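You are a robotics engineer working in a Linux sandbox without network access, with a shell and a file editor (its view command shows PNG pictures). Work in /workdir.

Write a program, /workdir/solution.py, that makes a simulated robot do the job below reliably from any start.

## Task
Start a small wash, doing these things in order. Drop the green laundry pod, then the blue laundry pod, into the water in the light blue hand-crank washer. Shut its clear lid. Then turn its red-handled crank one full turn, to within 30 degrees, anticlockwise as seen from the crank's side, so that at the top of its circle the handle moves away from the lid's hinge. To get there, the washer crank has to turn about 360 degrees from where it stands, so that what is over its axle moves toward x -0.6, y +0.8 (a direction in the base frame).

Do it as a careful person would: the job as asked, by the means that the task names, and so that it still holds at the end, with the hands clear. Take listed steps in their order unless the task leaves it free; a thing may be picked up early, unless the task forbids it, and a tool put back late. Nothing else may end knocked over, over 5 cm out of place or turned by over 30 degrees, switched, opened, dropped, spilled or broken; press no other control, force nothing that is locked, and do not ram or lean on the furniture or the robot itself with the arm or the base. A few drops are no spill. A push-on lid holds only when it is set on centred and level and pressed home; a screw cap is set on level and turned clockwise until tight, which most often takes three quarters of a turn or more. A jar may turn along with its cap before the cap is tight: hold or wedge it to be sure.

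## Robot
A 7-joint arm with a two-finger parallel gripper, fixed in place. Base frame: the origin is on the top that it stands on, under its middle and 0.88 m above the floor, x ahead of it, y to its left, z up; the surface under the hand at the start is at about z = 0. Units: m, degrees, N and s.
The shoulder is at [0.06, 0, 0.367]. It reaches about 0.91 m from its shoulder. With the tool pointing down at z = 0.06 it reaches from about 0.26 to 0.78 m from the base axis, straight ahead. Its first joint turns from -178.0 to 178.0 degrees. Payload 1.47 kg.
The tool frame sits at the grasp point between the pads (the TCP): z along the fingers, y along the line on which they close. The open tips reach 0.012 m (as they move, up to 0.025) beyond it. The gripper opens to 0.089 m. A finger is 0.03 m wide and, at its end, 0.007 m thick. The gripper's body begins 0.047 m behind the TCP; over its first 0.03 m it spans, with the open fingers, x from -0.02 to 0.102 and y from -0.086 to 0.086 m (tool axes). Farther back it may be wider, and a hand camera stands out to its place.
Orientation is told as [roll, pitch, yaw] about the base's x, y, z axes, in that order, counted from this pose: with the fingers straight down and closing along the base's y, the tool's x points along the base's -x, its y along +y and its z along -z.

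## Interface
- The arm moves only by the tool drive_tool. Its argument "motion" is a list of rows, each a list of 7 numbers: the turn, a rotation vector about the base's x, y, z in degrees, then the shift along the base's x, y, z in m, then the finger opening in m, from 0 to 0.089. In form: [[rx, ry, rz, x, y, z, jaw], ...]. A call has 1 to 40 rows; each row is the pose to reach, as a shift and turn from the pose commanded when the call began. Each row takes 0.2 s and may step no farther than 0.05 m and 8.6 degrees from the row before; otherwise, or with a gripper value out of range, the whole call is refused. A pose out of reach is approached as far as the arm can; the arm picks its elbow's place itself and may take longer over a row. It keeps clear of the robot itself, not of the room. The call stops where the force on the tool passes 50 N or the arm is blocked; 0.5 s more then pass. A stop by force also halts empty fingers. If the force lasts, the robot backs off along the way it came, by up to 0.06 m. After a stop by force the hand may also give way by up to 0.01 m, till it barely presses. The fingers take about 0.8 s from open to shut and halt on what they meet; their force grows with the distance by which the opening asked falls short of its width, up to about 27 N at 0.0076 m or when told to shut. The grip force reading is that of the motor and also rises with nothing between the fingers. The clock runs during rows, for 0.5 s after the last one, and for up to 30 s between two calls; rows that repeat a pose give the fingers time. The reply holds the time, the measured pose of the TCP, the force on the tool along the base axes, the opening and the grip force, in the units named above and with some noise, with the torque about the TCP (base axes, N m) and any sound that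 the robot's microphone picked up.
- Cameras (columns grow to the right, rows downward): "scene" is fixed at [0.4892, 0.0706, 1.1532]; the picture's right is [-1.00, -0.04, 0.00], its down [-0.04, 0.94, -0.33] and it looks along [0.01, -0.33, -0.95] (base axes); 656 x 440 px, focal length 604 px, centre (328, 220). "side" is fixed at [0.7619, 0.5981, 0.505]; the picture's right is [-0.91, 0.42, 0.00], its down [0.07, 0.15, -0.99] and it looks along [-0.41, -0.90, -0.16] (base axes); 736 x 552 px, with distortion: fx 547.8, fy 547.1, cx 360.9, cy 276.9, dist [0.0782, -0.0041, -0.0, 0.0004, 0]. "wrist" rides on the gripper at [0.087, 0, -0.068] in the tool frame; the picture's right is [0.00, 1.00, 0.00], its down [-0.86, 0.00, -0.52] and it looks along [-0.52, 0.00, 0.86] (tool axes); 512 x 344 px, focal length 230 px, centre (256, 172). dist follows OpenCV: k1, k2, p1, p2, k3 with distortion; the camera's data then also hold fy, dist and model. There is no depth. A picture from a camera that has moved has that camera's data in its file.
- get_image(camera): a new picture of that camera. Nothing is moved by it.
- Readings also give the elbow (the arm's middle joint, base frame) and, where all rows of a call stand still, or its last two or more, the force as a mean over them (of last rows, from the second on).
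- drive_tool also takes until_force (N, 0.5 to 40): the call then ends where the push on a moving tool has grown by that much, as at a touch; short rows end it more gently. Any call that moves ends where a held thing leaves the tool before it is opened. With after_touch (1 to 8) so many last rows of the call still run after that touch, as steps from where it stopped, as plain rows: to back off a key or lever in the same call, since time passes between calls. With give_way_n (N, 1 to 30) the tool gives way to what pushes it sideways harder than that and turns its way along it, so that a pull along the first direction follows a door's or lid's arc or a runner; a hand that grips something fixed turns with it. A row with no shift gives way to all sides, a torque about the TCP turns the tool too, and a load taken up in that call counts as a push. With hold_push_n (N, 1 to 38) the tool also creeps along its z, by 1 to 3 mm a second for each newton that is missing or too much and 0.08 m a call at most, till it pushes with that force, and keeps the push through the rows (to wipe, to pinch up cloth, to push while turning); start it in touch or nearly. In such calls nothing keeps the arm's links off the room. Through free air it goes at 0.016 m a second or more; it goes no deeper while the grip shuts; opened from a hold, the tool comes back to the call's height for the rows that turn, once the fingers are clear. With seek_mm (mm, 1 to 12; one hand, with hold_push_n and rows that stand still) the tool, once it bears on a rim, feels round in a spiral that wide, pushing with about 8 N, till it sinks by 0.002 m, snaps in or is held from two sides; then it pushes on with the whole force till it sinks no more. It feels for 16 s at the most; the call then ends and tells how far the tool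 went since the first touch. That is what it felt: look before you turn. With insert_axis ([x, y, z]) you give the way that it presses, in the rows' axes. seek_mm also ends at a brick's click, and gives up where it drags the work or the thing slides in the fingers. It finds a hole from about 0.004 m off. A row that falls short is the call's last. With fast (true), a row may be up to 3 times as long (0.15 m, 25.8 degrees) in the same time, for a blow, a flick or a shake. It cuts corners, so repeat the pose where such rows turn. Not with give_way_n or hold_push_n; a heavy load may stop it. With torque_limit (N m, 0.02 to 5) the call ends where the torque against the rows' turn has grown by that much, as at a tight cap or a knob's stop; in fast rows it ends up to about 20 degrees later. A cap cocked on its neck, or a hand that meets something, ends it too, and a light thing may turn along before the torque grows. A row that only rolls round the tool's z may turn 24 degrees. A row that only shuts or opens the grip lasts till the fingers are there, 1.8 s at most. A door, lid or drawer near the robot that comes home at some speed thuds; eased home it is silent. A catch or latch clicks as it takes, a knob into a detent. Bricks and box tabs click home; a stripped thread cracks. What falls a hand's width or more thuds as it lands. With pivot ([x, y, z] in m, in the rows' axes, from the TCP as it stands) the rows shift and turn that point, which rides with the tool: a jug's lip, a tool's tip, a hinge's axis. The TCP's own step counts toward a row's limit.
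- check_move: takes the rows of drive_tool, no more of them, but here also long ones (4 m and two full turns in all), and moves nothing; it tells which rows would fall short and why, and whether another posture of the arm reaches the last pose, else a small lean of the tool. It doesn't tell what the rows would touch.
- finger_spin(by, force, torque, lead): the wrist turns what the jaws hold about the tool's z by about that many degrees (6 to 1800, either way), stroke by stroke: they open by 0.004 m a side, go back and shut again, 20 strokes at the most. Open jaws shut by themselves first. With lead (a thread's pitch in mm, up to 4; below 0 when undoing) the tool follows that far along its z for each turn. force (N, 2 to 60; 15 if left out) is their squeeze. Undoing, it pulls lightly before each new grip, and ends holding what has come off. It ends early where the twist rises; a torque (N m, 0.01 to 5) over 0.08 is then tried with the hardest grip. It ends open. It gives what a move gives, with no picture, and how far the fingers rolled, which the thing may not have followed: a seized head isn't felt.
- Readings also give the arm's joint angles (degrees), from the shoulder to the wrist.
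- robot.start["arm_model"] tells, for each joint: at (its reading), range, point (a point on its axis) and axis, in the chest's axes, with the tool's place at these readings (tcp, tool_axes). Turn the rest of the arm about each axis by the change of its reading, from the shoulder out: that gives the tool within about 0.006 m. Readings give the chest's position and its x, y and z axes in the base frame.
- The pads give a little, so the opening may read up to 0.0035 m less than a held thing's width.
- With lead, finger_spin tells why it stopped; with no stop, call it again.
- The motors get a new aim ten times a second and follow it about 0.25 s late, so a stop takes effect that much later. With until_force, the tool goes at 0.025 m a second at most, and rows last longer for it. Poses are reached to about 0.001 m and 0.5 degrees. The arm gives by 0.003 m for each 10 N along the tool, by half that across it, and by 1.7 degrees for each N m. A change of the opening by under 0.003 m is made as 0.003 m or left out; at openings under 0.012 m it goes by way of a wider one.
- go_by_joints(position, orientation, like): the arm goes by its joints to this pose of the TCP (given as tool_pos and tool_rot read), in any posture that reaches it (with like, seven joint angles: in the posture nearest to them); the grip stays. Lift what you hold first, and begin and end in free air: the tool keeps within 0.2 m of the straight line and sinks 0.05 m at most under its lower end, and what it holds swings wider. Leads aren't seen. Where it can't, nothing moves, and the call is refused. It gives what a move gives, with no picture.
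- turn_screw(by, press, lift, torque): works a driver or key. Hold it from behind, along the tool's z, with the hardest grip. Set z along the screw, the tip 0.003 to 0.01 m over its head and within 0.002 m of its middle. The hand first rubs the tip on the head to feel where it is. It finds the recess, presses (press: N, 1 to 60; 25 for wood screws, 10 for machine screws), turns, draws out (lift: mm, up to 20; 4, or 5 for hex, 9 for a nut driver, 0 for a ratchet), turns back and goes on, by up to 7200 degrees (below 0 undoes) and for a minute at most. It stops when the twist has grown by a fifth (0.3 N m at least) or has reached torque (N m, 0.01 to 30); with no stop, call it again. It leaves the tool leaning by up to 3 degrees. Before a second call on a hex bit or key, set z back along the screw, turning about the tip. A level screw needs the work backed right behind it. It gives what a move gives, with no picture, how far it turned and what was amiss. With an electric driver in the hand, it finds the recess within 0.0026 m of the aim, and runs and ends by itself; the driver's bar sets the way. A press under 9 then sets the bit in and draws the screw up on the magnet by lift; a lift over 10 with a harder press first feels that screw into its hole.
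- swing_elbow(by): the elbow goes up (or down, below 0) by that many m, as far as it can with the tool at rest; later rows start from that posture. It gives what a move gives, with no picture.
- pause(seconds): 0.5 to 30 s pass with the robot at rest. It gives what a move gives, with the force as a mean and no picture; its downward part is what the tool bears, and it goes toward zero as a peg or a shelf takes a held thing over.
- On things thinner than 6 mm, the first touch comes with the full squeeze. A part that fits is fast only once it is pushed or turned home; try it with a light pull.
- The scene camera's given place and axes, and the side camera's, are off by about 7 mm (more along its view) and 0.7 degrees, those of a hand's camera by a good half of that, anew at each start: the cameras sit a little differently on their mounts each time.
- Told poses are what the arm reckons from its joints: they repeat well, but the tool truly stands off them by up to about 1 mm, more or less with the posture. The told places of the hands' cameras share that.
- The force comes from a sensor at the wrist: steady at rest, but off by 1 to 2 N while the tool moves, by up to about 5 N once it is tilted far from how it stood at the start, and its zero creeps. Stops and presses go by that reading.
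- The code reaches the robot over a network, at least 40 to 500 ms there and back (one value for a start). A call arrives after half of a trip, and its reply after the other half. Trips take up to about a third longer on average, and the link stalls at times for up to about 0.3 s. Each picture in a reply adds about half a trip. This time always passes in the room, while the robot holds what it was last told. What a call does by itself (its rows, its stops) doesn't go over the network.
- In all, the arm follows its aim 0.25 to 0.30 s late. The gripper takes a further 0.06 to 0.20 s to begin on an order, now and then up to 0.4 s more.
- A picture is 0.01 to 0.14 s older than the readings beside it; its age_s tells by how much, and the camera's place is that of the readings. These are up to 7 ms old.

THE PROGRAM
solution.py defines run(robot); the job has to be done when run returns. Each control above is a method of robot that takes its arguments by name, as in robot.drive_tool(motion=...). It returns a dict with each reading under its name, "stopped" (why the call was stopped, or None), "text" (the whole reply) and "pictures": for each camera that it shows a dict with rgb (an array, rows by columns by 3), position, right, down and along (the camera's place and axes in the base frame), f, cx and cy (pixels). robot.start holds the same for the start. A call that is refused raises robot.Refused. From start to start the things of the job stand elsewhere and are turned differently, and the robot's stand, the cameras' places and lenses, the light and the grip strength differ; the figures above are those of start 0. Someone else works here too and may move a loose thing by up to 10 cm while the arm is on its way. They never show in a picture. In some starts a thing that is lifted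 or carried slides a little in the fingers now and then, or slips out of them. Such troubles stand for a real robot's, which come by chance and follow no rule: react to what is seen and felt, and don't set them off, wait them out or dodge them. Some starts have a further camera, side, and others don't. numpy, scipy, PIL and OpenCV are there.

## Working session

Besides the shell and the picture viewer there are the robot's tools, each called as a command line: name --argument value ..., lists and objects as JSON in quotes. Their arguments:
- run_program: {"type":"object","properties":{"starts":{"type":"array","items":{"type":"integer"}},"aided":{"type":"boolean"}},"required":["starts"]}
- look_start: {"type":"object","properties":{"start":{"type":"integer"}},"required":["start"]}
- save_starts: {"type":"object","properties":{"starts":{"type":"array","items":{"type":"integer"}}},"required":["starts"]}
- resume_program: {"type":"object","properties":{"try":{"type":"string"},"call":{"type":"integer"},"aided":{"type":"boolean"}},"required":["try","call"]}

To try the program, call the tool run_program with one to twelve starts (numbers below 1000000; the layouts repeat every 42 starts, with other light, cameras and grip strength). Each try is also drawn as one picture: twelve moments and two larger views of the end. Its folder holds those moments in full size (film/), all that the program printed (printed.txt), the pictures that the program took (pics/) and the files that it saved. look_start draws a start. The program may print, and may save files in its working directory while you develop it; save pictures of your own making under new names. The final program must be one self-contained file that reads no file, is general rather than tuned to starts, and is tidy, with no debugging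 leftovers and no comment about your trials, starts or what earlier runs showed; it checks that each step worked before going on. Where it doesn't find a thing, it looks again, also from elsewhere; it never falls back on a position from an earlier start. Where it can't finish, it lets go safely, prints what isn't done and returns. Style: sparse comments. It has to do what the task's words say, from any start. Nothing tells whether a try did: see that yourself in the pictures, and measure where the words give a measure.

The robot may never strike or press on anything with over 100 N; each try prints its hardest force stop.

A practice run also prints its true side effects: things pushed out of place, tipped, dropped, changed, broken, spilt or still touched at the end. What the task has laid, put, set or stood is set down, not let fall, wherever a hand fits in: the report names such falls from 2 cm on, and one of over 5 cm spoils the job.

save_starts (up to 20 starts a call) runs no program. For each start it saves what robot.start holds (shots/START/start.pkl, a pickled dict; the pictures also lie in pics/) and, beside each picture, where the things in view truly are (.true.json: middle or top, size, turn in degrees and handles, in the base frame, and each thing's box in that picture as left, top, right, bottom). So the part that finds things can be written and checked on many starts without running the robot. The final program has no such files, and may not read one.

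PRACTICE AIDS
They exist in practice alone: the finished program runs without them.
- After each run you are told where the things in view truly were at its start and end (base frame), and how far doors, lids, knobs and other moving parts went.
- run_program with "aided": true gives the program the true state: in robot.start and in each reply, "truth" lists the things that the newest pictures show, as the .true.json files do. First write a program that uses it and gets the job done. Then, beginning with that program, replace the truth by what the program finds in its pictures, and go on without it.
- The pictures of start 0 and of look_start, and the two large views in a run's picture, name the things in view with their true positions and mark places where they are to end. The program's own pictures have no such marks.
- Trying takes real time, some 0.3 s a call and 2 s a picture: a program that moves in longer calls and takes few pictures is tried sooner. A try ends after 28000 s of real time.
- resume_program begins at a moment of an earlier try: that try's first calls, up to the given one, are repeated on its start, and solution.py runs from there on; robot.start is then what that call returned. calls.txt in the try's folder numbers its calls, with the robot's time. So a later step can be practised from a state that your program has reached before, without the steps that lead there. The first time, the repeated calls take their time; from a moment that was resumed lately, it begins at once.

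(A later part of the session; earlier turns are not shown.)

View /workdir/runs/062_start1032/film.png

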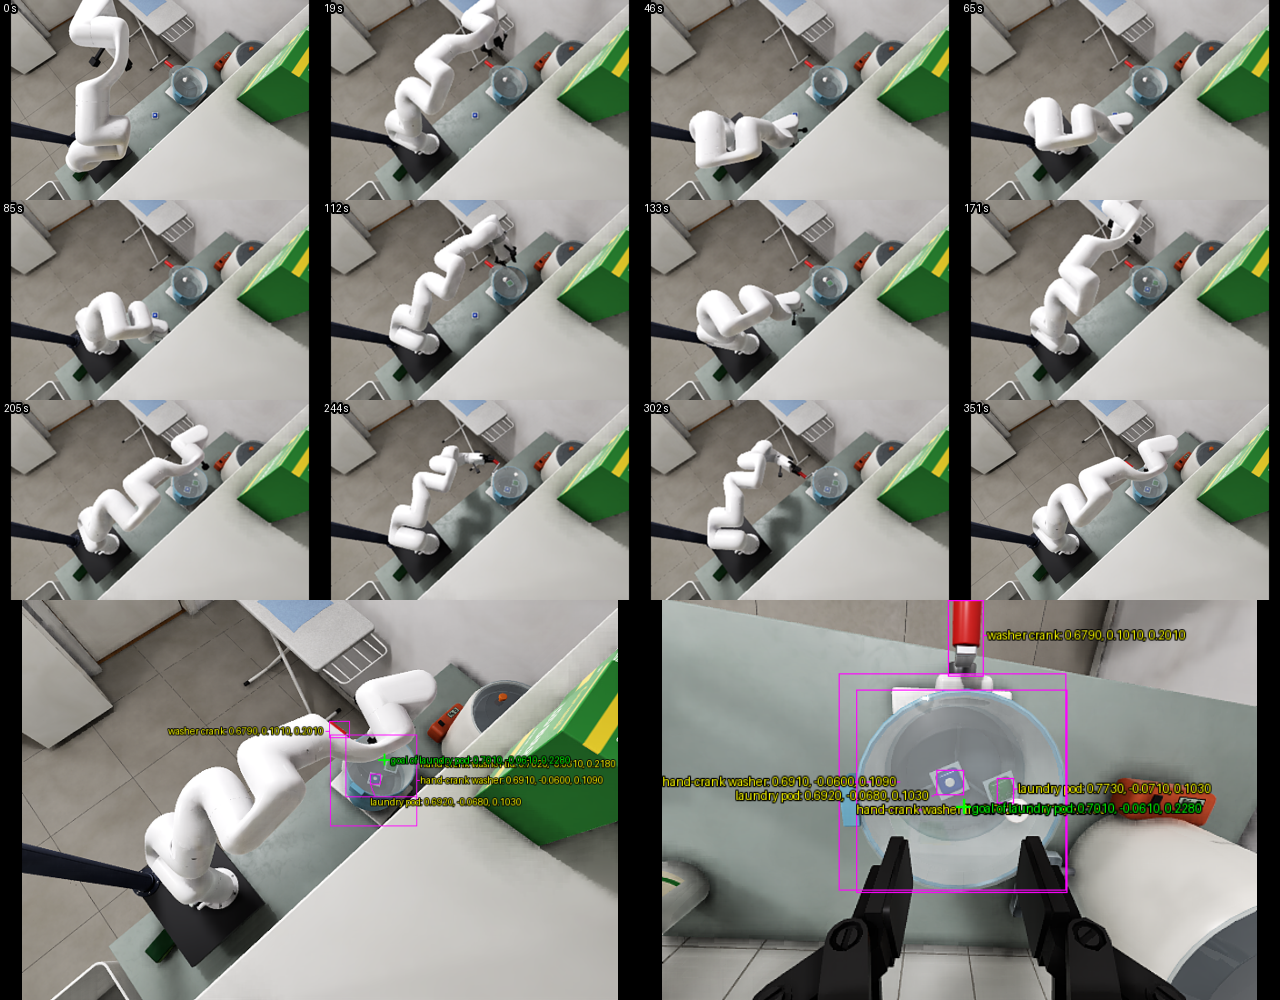

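run_program --starts '[1037,1038,1039,1040,1041,1042,1046,1047,1048,1060,1062,1086]'

```text
start 1037: the program ran to its end; ended at 306 s after 154 calls; force stops 0; side effects: none; picture: runs/063_start1037/film.png
truly, at the start (base frame, m): laundry pod middle [0.277, 0.078, 0.009], turned -139.0 degrees; hand-crank washer middle [0.694, -0.032, 0.109], turned -167.0 degrees; laundry pod middle [0.5, 0.091, 0.009], turned 120.0 degrees; hand-crank washer lid middle [0.713, -0.11, 0.333], turned to 74.7 degrees (shut 0.0, open 100.0); washer crank middle [0.535, -0.057, 0.201], turned to -0.0 degrees (shut 0.0, open 360.0); floor cleaner bottle middle [0.09, -0.309, 0.709], turned 172.0 degrees; drain cleaner bottle middle [-0.004, -0.309, 0.699], turned 179.0 degrees; dryer sheet box middle [0.722, -0.305, 0.635], turned -179.0 degrees; drain cleaner bottle middle [-0.004, -0.38, 0.699], turned -178.0 degrees; detergent dispenser pump middle [0.21, -0.342, 0.22], slid to -0.0 (shut 0.0, open 0.014); colour sheet box middle [0.722, -0.37, 0.635], turned -178.0 degrees
truly, at the end (base frame, m): laundry pod middle [0.687, -0.064, 0.103], turned 61.0 degrees; hand-crank washer middle [0.694, -0.032, 0.109], turned -167.0 degrees; laundry pod middle [0.769, -0.03, 0.103], turned -92.0 degrees; hand-crank washer lid middle [0.694, -0.021, 0.218], turned to -0.0 degrees (shut 0.0, open 100.0); washer crank middle [0.535, -0.059, 0.201], turned to 358.1 degrees (shut 0.0, open 360.0); dryer sheet box middle [0.722, -0.305, 0.635], turned -179.0 degrees; colour sheet box middle [0.722, -0.37, 0.635], turned -178.0 degrees; salt block middle [0.864, -0.313, 0.62], turned -177.0 degrees; colour sheet box middle [0.722, -0.436, 0.635], turned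 178.0 degrees
truly, parts that move: hand-crank washer lid turns from 0 (shut) to 100 (open) degrees: 74.7 at the start, -0 to 74.7 on the way, -0 at the end; washer crank turns from 0 (shut) to 360 (open) degrees: -0 at the start, -0 to 358.1 on the way, 358.1 at the end; detergent dispenser pump slides from 0 (shut) to 14 (open) mm: -0 at the start, -0 to -0 on the way, -0 at the end; top centre laundry drawer slides from 0 (shut) to 420 (open) mm: 0 at the start, 0 to 0 on the way, 0 at the end; right laundry drawer slides from 0 (shut) to 420 (open) mm: 0 at the start, 0 to 0 on the way, 0 at the end; spin dryer power switch turns from 0 (shut) to 12 (open) degrees: -0 at the start, -0 to -0 on the way, -0 at the end; middle centre laundry drawer slides from 0 (shut) to 420 (open) mm: 0 at the start, 0 to 0 on the way, 0 at the end; spin dryer lid turns from 0 (shut) to 100 (open) degrees: -0 at the start, -0 to -0 on the way, -0 at the end
Done: drop in the green pod
Done: drop in the blue pod
Done: shut the lid
Done: turn the crank

start 1038: the program ran to its end; ended at 313 s after 159 calls; force stops 0; side effects: none; picture: runs/063_start1038/film.png
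truly, at the start (base frame, m): laundry pod middle [0.164, -0.335, 0.009], turned 115.0 degrees; hand-crank washer middle [0.351, -0.625, 0.109], turned 116.0 degrees; laundry pod middle [0.118, -0.199, 0.009], turned 4.0 degrees; hand-crank washer lid middle [0.279, -0.662, 0.333], turned to 74.7 degrees (shut 0.0, open 100.0); washer crank middle [0.29, -0.476, 0.201], turned to -0.0 degrees (shut 0.0, open 360.0); floor cleaner bottle middle [-0.155, -0.282, 0.709], turned 127.0 degrees; floor cleaner bottle middle [-0.205, -0.335, 0.709], turned 130.0 degrees; drain cleaner bottle middle [-0.221, -0.216, 0.699], turned 134.0 degrees; drain cleaner bottle middle [-0.272, -0.266, 0.699], turned 137.0 degrees; toilet cleaner bottle middle [-0.288, -0.153, 0.692], turned 127.0 degrees; toilet cleaner bottle middle [-0.33, -0.2, 0.692], turned 135.0 degrees
truly, at the end (base frame, m): laundry pod middle [0.322, -0.564, 0.103], turned 167.0 degrees; hand-crank washer middle [0.351, -0.625, 0.109], turned 116.0 degrees; laundry pod middle [0.353, -0.694, 0.103], turned 36.0 degrees; hand-crank washer lid middle [0.361, -0.623, 0.218], turned to -0.0 degrees (shut 0.0, open 100.0); washer crank middle [0.288, -0.477, 0.201], turned to 357.5 degrees (shut 0.0, open 360.0); dryer sheet box middle [0.295, -0.726, 0.635], turned 136.0 degrees; colour sheet box middle [0.249, -0.772, 0.635], turned 137.0 degrees; salt block middle [0.39, -0.832, 0.62], turned 138.0 degrees; colour sheet box middle [0.202, -0.819, 0.635], turned 133.0 degrees; dryer sheet box middle [0.333, -0.882, 0.635], turned 139.0 degrees
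truly, parts that move: hand-crank washer lid turns from 0 (shut) to 100 (open) degrees: 74.7 at the start, -0 to 74.7 on the way, -0 at the end; washer crank turns from 0 (shut) to 360 (open) degrees: -0 at the start, -0 to 357.5 on the way, 357.5 at the end; detergent dispenser pump slides from 0 (shut) to 14 (open) mm: -0 at the start, -0 to -0 on the way, -0 at the end; spin dryer power switch turns from 0 (shut) to 12 (open) degrees: -0 at the start, -0 to -0 on the way, -0 at the end; spin dryer lid turns from 0 (shut) to 100 (open) degrees: -0 at the start, -0 to -0 on the way, -0 at the end; spin dryer drum turns from 0 (shut) to 360 (open) degrees: -0 at the start, -0 to -0 on the way, -0 at the end
Done: drop in the green pod
Done: drop in the blue pod
Done: shut the lid
Done: turn the crank

start 1039: the program ran to its end; ended at 441 s after 202 calls; force stops 0; side effects: none; picture: runs/063_start1039/film.png
truly, at the start (base frame, m): laundry pod middle [0.039, -0.26, 0.009], turned 151.0 degrees; hand-crank washer middle [0.302, -0.432, 0.109], turned 132.0 degrees; laundry pod middle [0.044, -0.17, 0.009], turned 119.0 degrees; hand-crank washer lid middle [0.244, -0.488, 0.333], turned to 74.7 degrees (shut 0.0, open 100.0); washer crank middle [0.201, -0.307, 0.201], turned to -0.0 degrees (shut 0.0, open 360.0); floor cleaner bottle middle [-0.155, -0.282, 0.709], turned 127.0 degrees; floor cleaner bottle middle [-0.205, -0.334, 0.709], turned 130.0 degrees; drain cleaner bottle middle [-0.221, -0.216, 0.699], turned 134.0 degrees; toilet cleaner bottle middle [-0.288, -0.153, 0.692], turned 126.0 degrees; toilet cleaner bottle cap middle [-0.288, -0.153, 0.787], turned 126.0 degrees
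truly, at the end (base frame, m): laundry pod middle [0.37, -0.382, 0.103], turned -137.0 degrees; hand-crank washer middle [0.302, -0.432, 0.109], turned 132.0 degrees; laundry pod middle [0.362, -0.475, 0.103], turned -87.0 degrees; hand-crank washer lid middle [0.311, -0.427, 0.218], turned to -0.0 degrees (shut 0.0, open 100.0); washer crank middle [0.197, -0.31, 0.201], turned to 355.0 degrees (shut 0.0, open 360.0); detergent dispenser pump middle [-0.094, -0.391, 0.22], slid to -0.0 (shut 0.0, open 0.014)
truly, parts that move: hand-crank washer lid turns from 0 (shut) to 100 (open) degrees: 74.7 at the start, -0 to 74.7 on the way, -0 at the end; washer crank turns from 0 (shut) to 360 (open) degrees: -0 at the start, -0 to 355 on the way, 355 at the end; detergent dispenser pump slides from 0 (shut) to 14 (open) mm: -0 at the start, -0 to -0 on the way, -0 at the end; top centre laundry drawer slides from 0 (shut) to 420 (open) mm: 0 at the start, 0 to 0 on the way, 0 at the end; right laundry drawer slides from 0 (shut) to 420 (open) mm: 0 at the start, 0 to 0 on the way, 0 at the end
Done: drop in the green pod
Done: drop in the blue pod
Done: shut the lid
Done: turn the crank

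start 1040: the program ran to its end; ended at 273 s after 149 calls; force stops 0; side effects: none; picture: runs/063_start1040/film.png
truly, at the start (base frame, m): laundry pod middle [0.079, -0.247, 0.009], turned 91.0 degrees; hand-crank washer middle [0.367, -0.498, 0.109], turned 46.0 degrees; laundry pod middle [0.17, -0.18, 0.009], turned 47.0 degrees; hand-crank washer lid middle [0.308, -0.443, 0.333], turned to 74.7 degrees (shut 0.0, open 100.0); washer crank middle [0.486, -0.389, 0.201], turned to -0.0 degrees (shut 0.0, open 360.0); floor cleaner bottle middle [-0.155, -0.282, 0.709], turned 127.0 degrees; floor cleaner bottle middle [-0.205, -0.335, 0.709], turned 130.0 degrees; dryer sheet box middle [0.295, -0.726, 0.635], turned 136.0 degrees; drain cleaner bottle middle [-0.221, -0.216, 0.699], turned 134.0 degrees; colour sheet box middle [0.249, -0.772, 0.635], turned 137.0 degrees; drain cleaner bottle middle [-0.272, -0.266, 0.699], turned 137.0 degrees; detergent dispenser pump middle [-0.094, -0.391, 0.22], slid to -0.0 (shut 0.0, open 0.014)
truly, at the end (base frame, m): laundry pod middle [0.324, -0.56, 0.103], turned 144.0 degrees; hand-crank washer middle [0.367, -0.498, 0.109], turned 46.0 degrees; laundry pod middle [0.39, -0.477, 0.103], turned 171.0 degrees; hand-crank washer lid middle [0.373, -0.507, 0.218], turned to -0.0 degrees (shut 0.0, open 100.0); washer crank middle [0.484, -0.387, 0.201], turned to 356.3 degrees (shut 0.0, open 360.0); dryer sheet box middle [0.295, -0.726, 0.635], turned 136.0 degrees; salt block middle [0.39, -0.832, 0.62], turned 138.0 degrees; colour sheet box middle [0.249, -0.772, 0.635], turned 137.0 degrees
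truly, parts that move: hand-crank washer lid turns from 0 (shut) to 100 (open) degrees: 74.7 at the start, -0 to 74.7 on the way, -0 at the end; washer crank turns from 0 (shut) to 360 (open) degrees: -0 at the start, -0 to 356.3 on the way, 356.3 at the end; detergent dispenser pump slides from 0 (shut) to 14 (open) mm: -0 at the start, -0 to -0 on the way, -0 at the end; top centre laundry drawer slides from 0 (shut) to 420 (open) mm: 0 at the start, 0 to 0 on the way, 0 at the end; right laundry drawer slides from 0 (shut) to 420 (open) mm: 0 at the start, 0 to 0 on the way, 0 at the end; spin dryer power switch turns from 0 (shut) to 12 (open) degrees: -0 at the start, -0 to -0 on the way, -0 at the end
Done: drop in the green pod
Done: drop in the blue pod
Done: shut the lid
Done: turn the crank

start 1041: the program ran to its end; ended at 299 s after 151 calls; force stops 0; side effects: none; picture: runs/063_start1041/film.png
truly, at the start (base frame, m): laundry pod middle [0.201, -0.03, 0.009], turned 76.0 degrees; hand-crank washer middle [0.558, 0.283, 0.109], turned 180.0 degrees; laundry pod middle [0.379, 0.11, 0.009], turned -54.0 degrees; hand-crank washer lid middle [0.56, 0.202, 0.333], turned to 74.7 degrees (shut 0.0, open 100.0); washer crank middle [0.398, 0.293, 0.201], turned to -0.0 degrees (shut 0.0, open 360.0); floor cleaner bottle middle [0.282, -0.155, 0.709], turned -143.0 degrees; dryer sheet box middle [0.727, 0.295, 0.635], turned -134.0 degrees; colour sheet box middle [0.772, 0.249, 0.635], turned -133.0 degrees; floor cleaner bottle middle [0.334, -0.205, 0.709], turned -140.0 degrees; colour sheet box middle [0.819, 0.202, 0.635], turned -137.0 degrees; bulb box middle [0.531, 0.078, 0.995], turned -128.0 degrees; drain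 cleaner bottle middle [0.216, -0.221, 0.699], turned -136.0 degrees
truly, at the end (base frame, m): laundry pod middle [0.491, 0.3, 0.103], turned -92.0 degrees; hand-crank washer middle [0.558, 0.283, 0.109], turned 179.0 degrees; laundry pod middle [0.592, 0.303, 0.103], turned -172.0 degrees; hand-crank washer lid middle [0.561, 0.293, 0.218], turned to -0.0 degrees (shut 0.0, open 100.0); washer crank middle [0.398, 0.291, 0.201], turned to 357.6 degrees (shut 0.0, open 360.0); dryer sheet box middle [0.727, 0.295, 0.635], turned -134.0 degrees; colour sheet box middle [0.772, 0.249, 0.635], turned -133.0 degrees; salt block middle [0.832, 0.39, 0.62], turned -132.0 degrees; colour sheet box middle [0.819, 0.202, 0.635], turned -137.0 degrees
truly, parts that move: hand-crank washer lid turns from 0 (shut) to 100 (open) degrees: 74.7 at the start, -0 to 74.7 on the way, -0 at the end; washer crank turns from 0 (shut) to 360 (open) degrees: -0 at the start, -0 to 357.6 on the way, 357.6 at the end; detergent dispenser pump slides from 0 (shut) to 14 (open) mm: -0 at the start, -0 to -0 on the way, -0 at the end; top centre laundry drawer slides from 0 (shut) to 420 (open) mm: 0 at the start, 0 to 0 on the way, 0 at the end; right laundry drawer slides from 0 (shut) to 420 (open) mm: 0 at the start, 0 to 0 on the way, 0 at the end
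Done: drop in the green pod
Done: drop in the blue pod
Done: shut the lid
Done: turn the crank

start 1042: the program ran to its end; ended at 382 s after 186 calls; force stops 0; side effects: none; picture: runs/063_start1042/film.png
truly, at the start (base frame, m): laundry pod middle [0.54, 0.075, 0.009], turned 93.0 degrees; hand-crank washer middle [0.647, -0.116, 0.109], turned -92.0 degrees; laundry pod middle [0.255, -0.15, 0.009], turned 126.0 degrees; hand-crank washer lid middle [0.728, -0.116, 0.333], turned to 74.7 degrees (shut 0.0, open 100.0); washer crank middle [0.632, -0.276, 0.201], turned to -0.0 degrees (shut 0.0, open 360.0); dryer sheet box middle [0.722, -0.305, 0.635], turned -179.0 degrees; floor cleaner bottle middle [0.09, -0.309, 0.709], turned 172.0 degrees; colour sheet box middle [0.722, -0.37, 0.635], turned -178.0 degrees
truly, at the end (base frame, m): laundry pod middle [0.586, -0.165, 0.102], turned 121.0 degrees; hand-crank washer middle [0.647, -0.116, 0.109], turned -92.0 degrees; laundry pod middle [0.646, -0.059, 0.103], turned -72.0 degrees; hand-crank washer lid middle [0.637, -0.113, 0.218], turned to -0.0 degrees (shut 0.0, open 100.0); washer crank middle [0.633, -0.276, 0.201], turned to 358.8 degrees (shut 0.0, open 360.0); dryer sheet box middle [0.722, -0.305, 0.635], turned -179.0 degrees; colour sheet box middle [0.722, -0.37, 0.635], turned -178.0 degrees; salt block middle [0.864, -0.313, 0.62], turned -177.0 degrees; colour sheet box middle [0.722, -0.436, 0.635], turned 178.0 degrees; dryer sheet box middle [0.859, -0.389, 0.635], turned -176.0 degrees
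truly, parts that move: hand-crank washer lid turns from 0 (shut) to 100 (open) degrees: 74.7 at the start, -0 to 74.7 on the way, -0 at the end; washer crank turns from 0 (shut) to 360 (open) degrees: -0 at the start, -0 to 358.8 on the way, 358.8 at the end; detergent dispenser pump slides from 0 (shut) to 14 (open) mm: -0 at the start, -0 to -0 on the way, -0 at the end; top centre laundry drawer slides from 0 (shut) to 420 (open) mm: 0 at the start, 0 to 0 on the way, 0 at the end; middle centre laundry drawer slides from 0 (shut) to 420 (open) mm: 0 at the start, 0 to 0 on the way, 0 at the end; spin dryer lid turns from 0 (shut) to 100 (open) degrees: -0 at the start, -0 to -0 on the way, -0 at the end; spin dryer power switch turns from 0 (shut) to 12 (open) degrees: -0 at the start, -0 to -0 on the way, -0 at the end; spin dryer drum turns from 0 (shut) to 360 (open) degrees: -0 at the start, -0 to -0 on the way, -0 at the end
Done: drop in the green pod
Done: drop in the blue pod
Done: shut the lid
Done: turn the crank

start 1046: the program ran to its end; ended at 342 s after 177 calls; force stops 0; side effects: none; picture: runs/063_start1046/film.png
truly, at the start (base frame, m): laundry pod middle [0.296, 0.082, 0.009], turned -96.0 degrees; hand-crank washer middle [0.66, -0.127, 0.109], turned 177.0 degrees; laundry pod middle [0.348, -0.033, 0.009], turned 165.0 degrees; hand-crank washer lid middle [0.659, -0.208, 0.333], turned to 74.7 degrees (shut 0.0, open 100.0); washer crank middle [0.5, -0.11, 0.201], turned to -0.0 degrees (shut 0.0, open 360.0); floor cleaner bottle middle [0.09, -0.309, 0.709], turned 172.0 degrees; floor cleaner bottle cap middle [0.09, -0.309, 0.822], turned 172.0 degrees; floor cleaner bottle middle [0.091, -0.382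, 0.709], turned 175.0 degrees; drain cleaner bottle middle [-0.004, -0.309, 0.699], turned 179.0 degrees; floor cleaner bottle cap middle [0.091, -0.382, 0.822], turned 175.0 degrees; drain cleaner bottle cap middle [-0.004, -0.309, 0.802], turned 179.0 degrees; bulb box middle [0.431, -0.32, 0.995], turned -173.0 degrees; drain cleaner bottle cap middle [-0.004, -0.38, 0.802], turned -178.0 degrees; toilet cleaner bottle middle [-0.096, -0.312, 0.692], turned 171.0 degrees
truly, at the end (base frame, m): laundry pod middle [0.691, -0.063, 0.102], turned 146.0 degrees; hand-crank washer middle [0.66, -0.127, 0.109], turned 177.0 degrees; laundry pod middle [0.636, -0.168, 0.103], turned 42.0 degrees; hand-crank washer lid middle [0.663, -0.117, 0.218], turned to -0.0 degrees (shut 0.0, open 100.0); washer crank middle [0.5, -0.114, 0.201], turned to 355.7 degrees (shut 0.0, open 360.0); dryer sheet box middle [0.722, -0.305, 0.635], turned -179.0 degrees; colour sheet box middle [0.722, -0.37, 0.635], turned -178.0 degrees; salt block middle [0.864, -0.313, 0.62], turned -177.0 degrees
truly, parts that move: hand-crank washer lid turns from 0 (shut) to 100 (open) degrees: 74.7 at the start, -0 to 74.7 on the way, -0 at the end; washer crank turns from 0 (shut) to 360 (open) degrees: -0 at the start, -0 to 355.7 on the way, 355.7 at the end; top centre laundry drawer slides from 0 (shut) to 420 (open) mm: 0 at the start, 0 to 0 on the way, 0 at the end; right laundry drawer slides from 0 (shut) to 420 (open) mm: 0 at the start, 0 to 0 on the way, 0 at the end; detergent dispenser pump slides from 0 (shut) to 14 (open) mm: -0 at the start, -0 to -0 on the way, -0 at the end; spin dryer power switch turns from 0 (shut) to 12 (open) degrees: -0 at the start, -0 to -0 on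 the way, -0 at the end
Done: drop in the green pod
Done: drop in the blue pod
Done: shut the lid
Done: turn the crank

start 1047: the program ran to its end; ended at 400 s after 184 calls; force stops 0; side effects: none; picture: runs/063_start1047/film.png
truly, at the start (base frame, m): laundry pod middle [0.253, 0.037, 0.009], turned -149.0 degrees; hand-crank washer middle [0.682, -0.196, 0.109], turned 80.0 degrees; laundry pod middle [0.395, -0.198, 0.009], turned 151.0 degrees; hand-crank washer lid middle [0.603, -0.184, 0.333], turned to 74.7 degrees (shut 0.0, open 100.0); washer crank middle [0.72, -0.04, 0.201], turned to -0.0 degrees (shut 0.0, open 360.0); dryer sheet box middle [0.722, -0.305, 0.635], turned -179.0 degrees; colour sheet box middle [0.722, -0.37, 0.635], turned -178.0 degrees; floor cleaner bottle middle [0.09, -0.309, 0.709], turned 172.0 degrees; colour sheet box middle [0.722, -0.436, 0.635], turned 178.0 degrees
truly, at the end (base frame, m): laundry pod middle [0.714, -0.183, 0.103], turned -50.0 degrees; hand-crank washer middle [0.682, -0.196, 0.109], turned 80.0 degrees; laundry pod middle [0.629, -0.159, 0.103], turned 138.0 degrees; hand-crank washer lid middle [0.691, -0.2, 0.218], turned to -0.0 degrees (shut 0.0, open 100.0); washer crank middle [0.715, -0.039, 0.201], turned to 356.2 degrees (shut 0.0, open 360.0); dryer sheet box middle [0.722, -0.305, 0.635], turned -179.0 degrees; colour sheet box middle [0.722, -0.37, 0.635], turned -178.0 degrees; salt block middle [0.864, -0.313, 0.62], turned -177.0 degrees; colour sheet box middle [0.722, -0.436, 0.635], turned 178.0 degrees; dryer sheet box middle [0.859, -0.389, 0.635], turned -176.0 degrees
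truly, parts that move: hand-crank washer lid turns from 0 (shut) to 100 (open) degrees: 74.7 at the start, -0 to 74.7 on the way, -0 at the end; washer crank turns from 0 (shut) to 360 (open) degrees: -0 at the start, -0 to 356.2 on the way, 356.2 at the end; top centre laundry drawer slides from 0 (shut) to 420 (open) mm: 0 at the start, 0 to 0 on the way, 0 at the end; detergent dispenser pump slides from 0 (shut) to 14 (open) mm: -0 at the start, -0 to -0 on the way, -0 at the end; right laundry drawer slides from 0 (shut) to 420 (open) mm: 0 at the start, 0 to 0 on the way, 0 at the end; spin dryer power switch turns from 0 (shut) to 12 (open) degrees: -0 at the start, -0 to -0 on the way, -0 at the end; spin dryer lid turns from 0 (shut) to 100 (open) degrees: -0 at the start, -0 to -0 on the way, -0 at the end; spin dryer drum turns from 0 (shut) to 360 (open) degrees: -0 at the start, -0 to -0 on the way, -0 at the end
Done: drop in the green pod
Done: drop in the blue pod
Done: shut the lid
Done: turn the crank

start 1048: the program ran to its end; ended at 255 s after 146 calls; force stops 0; side effects: none; picture: runs/063_start1048/film.png
truly, at the start (base frame, m): laundry pod middle [0.242, -0.051, 0.009], turned 73.0 degrees; hand-crank washer middle [0.599, -0.113, 0.109], turned 119.0 degrees; laundry pod middle [0.197, -0.223, 0.009], turned 14.0 degrees; hand-crank washer lid middle [0.53, -0.155, 0.333], turned to 74.7 degrees (shut 0.0, open 100.0); washer crank middle [0.528, 0.031, 0.201], turned to -0.0 degrees (shut 0.0, open 360.0); floor cleaner bottle middle [0.09, -0.309, 0.709], turned 172.0 degrees; floor cleaner bottle middle [0.091, -0.382, 0.709], turned 175.0 degrees; drain cleaner bottle middle [-0.004, -0.309, 0.699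], turned 179.0 degrees; drain cleaner bottle middle [-0.004, -0.38, 0.699], turned -178.0 degrees; dryer sheet box middle [0.722, -0.305, 0.635], turned -179.0 degrees; colour sheet box middle [0.722, -0.37, 0.635], turned -178.0 degrees; detergent dispenser pump middle [0.21, -0.342, 0.22], slid to -0.0 (shut 0.0, open 0.014); toilet cleaner bottle middle [-0.096, -0.312, 0.692], turned 171.0 degrees
truly, at the end (base frame, m): laundry pod middle [0.607, -0.035, 0.102], turned 101.0 degrees; hand-crank washer middle [0.599, -0.113, 0.109], turned 119.0 degrees; laundry pod middle [0.585, -0.106, 0.103], turned -118.0 degrees; hand-crank washer lid middle [0.609, -0.111, 0.218], turned to -0.0 degrees (shut 0.0, open 100.0); washer crank middle [0.526, 0.03, 0.201], turned to 357.3 degrees (shut 0.0, open 360.0); dryer sheet box middle [0.722, -0.305, 0.635], turned -179.0 degrees; colour sheet box middle [0.722, -0.37, 0.635], turned -178.0 degrees; salt block middle [0.864, -0.313, 0.62], turned -177.0 degrees
truly, parts that move: hand-crank washer lid turns from 0 (shut) to 100 (open) degrees: 74.7 at the start, -0 to 74.7 on the way, -0 at the end; washer crank turns from 0 (shut) to 360 (open) degrees: -0 at the start, -0 to 357.3 on the way, 357.3 at the end; detergent dispenser pump slides from 0 (shut) to 14 (open) mm: -0 at the start, -0 to -0 on the way, -0 at the end; right laundry drawer slides from 0 (shut) to 420 (open) mm: 0 at the start, 0 to 0 on the way, 0 at the end
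Done: drop in the green pod
Done: drop in the blue pod
Done: shut the lid
Done: turn the crank

start 1060: the program ran to its end; ended at 408 s after 195 calls; force stops 1, the hardest at 50 N; side effects: crank washer was pushed out of place; picture: runs/063_start1060/film.png
truly, at the start (base frame, m): laundry pod middle [0.362, -0.062, 0.009], turned 49.0 degrees; hand-crank washer middle [0.647, 0.014, 0.109], turned -94.0 degrees; laundry pod middle [0.239, -0.071, 0.009], turned -40.0 degrees; hand-crank washer lid middle [0.728, 0.011, 0.333], turned to 74.7 degrees (shut 0.0, open 100.0); washer crank middle [0.627, -0.146, 0.201], turned to -0.0 degrees (shut 0.0, open 360.0)
truly, at the end (base frame, m): laundry pod middle [0.44, 0.03, 0.103], turned 19.0 degrees; hand-crank washer middle [0.522, 0.05, 0.109], turned -72.0 degrees; laundry pod middle [0.442, 0.079, 0.103], turned -107.0 degrees; hand-crank washer lid middle [0.512, 0.049, 0.218], turned to -0.0 degrees (shut 0.0, open 100.0); washer crank middle [0.567, -0.104, 0.201], turned to 356.3 degrees (shut 0.0, open 360.0); dryer sheet box middle [0.722, -0.305, 0.635], turned -179.0 degrees
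truly, parts that move: hand-crank washer lid turns from 0 (shut) to 100 (open) degrees: 74.7 at the start, -0 to 74.7 on the way, -0 at the end; washer crank turns from 0 (shut) to 360 (open) degrees: -0 at the start, -0.2 to 356.3 on the way, 356.3 at the end; detergent dispenser pump slides from 0 (shut) to 14 (open) mm: -0 at the start, -0 to -0 on the way, -0 at the end; top centre laundry drawer slides from 0 (shut) to 420 (open) mm: 0 at the start, 0 to 0 on the way, 0 at the end; right laundry drawer slides from 0 (shut) to 420 (open) mm: 0 at the start, 0 to 0 on the way, 0 at the end; spin dryer power switch turns from 0 (shut) to 12 (open) degrees: -0 at the start, -0 to -0 on the way, -0 at the end
Done: drop in the green pod
Done: drop in the blue pod
Done: shut the lid
Done: turn the crank

start 1062: the program ran to its end; ended at 617 s after 254 calls; force stops 0; side effects: none; picture: runs/063_start1062/film.png
truly, at the start (base frame, m): laundry pod middle [0.247, 0.026, 0.009], turned -173.0 degrees; hand-crank washer middle [0.606, -0.193, 0.109], turned -6.0 degrees; laundry pod middle [0.267, -0.095, 0.009], turned 30.0 degrees; hand-crank washer lid middle [0.612, -0.113, 0.333], turned to 74.7 degrees (shut 0.0, open 100.0); washer crank middle [0.765, -0.218, 0.201], turned to -0.0 degrees (shut 0.0, open 360.0); floor cleaner bottle middle [0.04, -0.309, 0.709], turned 172.0 degrees; floor cleaner bottle middle [0.041, -0.382, 0.709], turned 175.0 degrees; dryer sheet box middle [0.672, -0.305, 0.635], turned -179.0 degrees; drain cleaner bottle middle [-0.054, -0.309, 0.699], turned 179.0 degrees
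truly, at the end (base frame, m): laundry pod middle [0.53, -0.219, 0.103], turned 6.0 degrees; hand-crank washer middle [0.606, -0.193, 0.109], turned -6.0 degrees; laundry pod middle [0.645, -0.184, 0.103], turned -153.0 degrees; hand-crank washer lid middle [0.603, -0.203, 0.218], turned to -0.0 degrees (shut 0.0, open 100.0); washer crank middle [0.766, -0.215, 0.201], turned to 356.1 degrees (shut 0.0, open 360.0); dryer sheet box middle [0.672, -0.305, 0.635], turned -179.0 degrees; salt block middle [0.814, -0.313, 0.62], turned -177.0 degrees; colour sheet box middle [0.672, -0.37, 0.635], turned -178.0 degrees; dryer sheet box middle [0.809, -0.389, 0.635], turned -176.0 degrees; colour sheet box middle [0.672, -0.436, 0.635], turned 178.0 degrees; washing soda box middle [0.952, -0.298, 0.655], turned 177.0 degrees; spin dryer lid middle [1.06, -0.239, 0.281], turned to -0.0 degrees (shut 0.0, open 100.0)
truly, parts that move: hand-crank washer lid turns from 0 (shut) to 100 (open) degrees: 74.7 at the start, -0 to 74.7 on the way, -0 at the end; washer crank turns from 0 (shut) to 360 (open) degrees: -0 at the start, -0 to 356.1 on the way, 356.1 at the end; detergent dispenser pump slides from 0 (shut) to 14 (open) mm: -0 at the start, -0 to -0 on the way, -0 at the end; spin dryer lid turns from 0 (shut) to 100 (open) degrees: -0 at the start, -0 to -0 on the way, -0 at the end; top centre laundry drawer slides from 0 (shut) to 420 (open) mm: 0 at the start, 0 to 0 on the way, 0 at the end; right laundry drawer slides from 0 (shut) to 420 (open) mm: 0 at the start, 0 to 0 on the way, 0 at the end; spin dryer power switch turns from 0 (shut) to 12 (open) degrees: -0 at the start, -0 to -0 on the way, -0 at the end; spin dryer drum turns from 0 (shut) to 360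 (open) degrees: -0 at the start, -0 to -0 on the way, -0 at the end
Done: drop in the green pod
Done: drop in the blue pod
Done: shut the lid
Done: turn the crank

start 1086: the program ran to its end; ended at 269 s after 115 calls; force stops 0; side effects: pod1 on the floor; picture: runs/063_start1086/film.png
truly, at the start (base frame, m): laundry pod middle [-0.025, -0.145, 0.009], turned 20.0 degrees; hand-crank washer middle [0.557, -0.051, 0.109], turned -94.0 degrees; laundry pod middle [0.266, -0.096, 0.009], turned -167.0 degrees; hand-crank washer lid middle [0.638, -0.054, 0.333], turned to 74.7 degrees (shut 0.0, open 100.0); washer crank middle [0.538, -0.211, 0.201], turned to -0.0 degrees (shut 0.0, open 360.0); floor cleaner bottle middle [0.09, -0.309, 0.709], turned 172.0 degrees
truly, at the end (base frame, m): hand-crank washer middle [0.557, -0.051, 0.109], turned -94.0 degrees; laundry pod middle [0.266, -0.096, 0.009], turned -167.0 degrees; hand-crank washer lid middle [0.638, -0.054, 0.333], turned to 74.7 degrees (shut 0.0, open 100.0); washer crank middle [0.538, -0.211, 0.201], turned to -0.0 degrees (shut 0.0, open 360.0); scouring sponge middle [-0.2, 0.0, 0.014]; laundry jug middle [-0.01, -0.299, 0.073], turned 20.0 degrees
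truly, parts that move: hand-crank washer lid turns from 0 (shut) to 100 (open) degrees: 74.7 at the start, 74.7 to 74.7 on the way, 74.7 at the end; washer crank turns from 0 (shut) to 360 (open) degrees: -0 at the start, -0 to -0 on the way, -0 at the end; detergent dispenser pump slides from 0 (shut) to 14 (open) mm: -0 at the start, -0 to -0 on the way, -0 at the end; top centre laundry drawer slides from 0 (shut) to 420 (open) mm: 0 at the start, 0 to 0 on the way, 0 at the end
The green pod slipped from the fingers.
Stopped: no safe way was found for the arm. Not done: drop in the green pod, drop in the blue pod, shut the lid, turn the crank
```

```bash
cd /workdir; ls runs/063_start1086 runs/063_start1086/*; cat runs/063_start1086/printed.txt; cat runs/063_start1086/calls.txt | cut -c1-200 | head -80
```

```text
runs/063_start1086/calls.txt
runs/063_start1086/film.png
runs/063_start1086/printed.txt
runs/063_start1086/solution.py

runs/063_start1086:
calls.txt
film
film.png
pics
printed.txt
solution.py

runs/063_start1086/film:
00_0s.png
01_11s.png
02_26s.png
03_64s.png
04_75s.png
05_117s.png
06_139s.png
07_186s.png
08_208s.png
09_232s.png
10_254s.png
11_269s.png

runs/063_start1086/pics:
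000_scene.json
000_scene.png
000_side.json
000_side.png
000_wrist.json
000_wrist.png
007_wrist.json
007_wrist.png
013_wrist.json
013_wrist.png
021_wrist.json
021_wrist.png
030_wrist.json
030_wrist.png
033_wrist.json
033_wrist.png
044_wrist.json
044_wrist.png
052_wrist.json
052_wrist.png
054_wrist.json
054_wrist.png
066_wrist.json
066_wrist.png
081_wrist.json
081_wrist.png
083_wrist.json
083_wrist.png
096_wrist.json
096_wrist.png
103_wrist.json
103_wrist.png
108_wrist.json
108_wrist.png
112_wrist.json
112_wrist.png
119_wrist.json
119_wrist.png
123_wrist.json
123_wrist.png
124_scene.json
124_scene.png
136_wrist.json
136_wrist.png
The green pod slipped from the fingers.
Stopped: no safe way was found for the arm. Not done: drop in the green pod, drop in the blue pod, shut the lid, turn the crank
1 2.9 s go_by_joints
2 4.2 s go_by_joints
3 5.8 s go_by_joints
4 7.5 s go_by_joints
5 8.8 s go_by_joints
6 8.9 s get_image
7 10.9 s go_by_joints
8 12.6 s go_by_joints
9 14.3 s go_by_joints
10 15.3 s go_by_joints
11 15.5 s get_image
12 20.8 s drive_tool
13 22.6 s go_by_joints
14 24.8 s go_by_joints
15 26.0 s go_by_joints
16 27.2 s go_by_joints
17 27.4 s get_image
18 58.9 s go_by_joints
19 60.3 s go_by_joints
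20 61.6 s go_by_joints
21 63.0 s go_by_joints
22 64.3 s go_by_joints
23 66.0 s drive_tool
24 66.1 s get_image
25 69.3 s drive_tool
26 69.5 s get_image
27 71.3 s drive_tool
28 72.4 s drive_tool
29 74.7 s drive_tool
30 75.7 s drive_tool
31 78.8 s go_by_joints
32 81.0 s go_by_joints
33 82.6 s go_by_joints
34 84.8 s go_by_joints
35 85.0 s get_image
36 117.1 s go_by_joints
37 119.3 s go_by_joints
38 121.2 s go_by_joints
39 123.4 s go_by_joints
40 124.3 s drive_tool
41 124.4 s get_image
42 127.6 s drive_tool
43 127.7 s get_image
44 129.5 s drive_tool
45 130.6 s drive_tool
46 132.9 s drive_tool
47 134.0 s drive_tool
48 136.8 s go_by_joints
49 138.9 s go_by_joints
50 140.9 s go_by_joints
51 142.9 s go_by_joints
52 143.9 s go_by_joints
53 144.1 s get_image
54 175.7 s go_by_joints
55 177.2 s go_by_joints
56 178.8 s go_by_joints
57 180.4 s go_by_joints
58 182.1 s go_by_joints
59 184.0 s go_by_joints
60 186.0 s go_by_joints
61 187.1 s go_by_joints
62 188.2 s go_by_joints
63 189.3 s go_by_joints
64 190.3 s go_by_joints
65 191.2 s drive_tool
66 191.3 s get_image
67 194.5 s drive_tool
68 194.7 s get_image
69 196.7 s drive_tool
70 198.8 s drive_tool
71 201.2 s drive_tool
72 205.9 s go_by_joints
73 207.0 s go_by_joints
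74 208.4 s go_by_joints
75 209.8 s go_by_joints
76 211.2 s go_by_joints
77 212.4 s go_by_joints
78 214.1 s pause
79 214.2 s get_image
80 217.0 s go_by_joints
```

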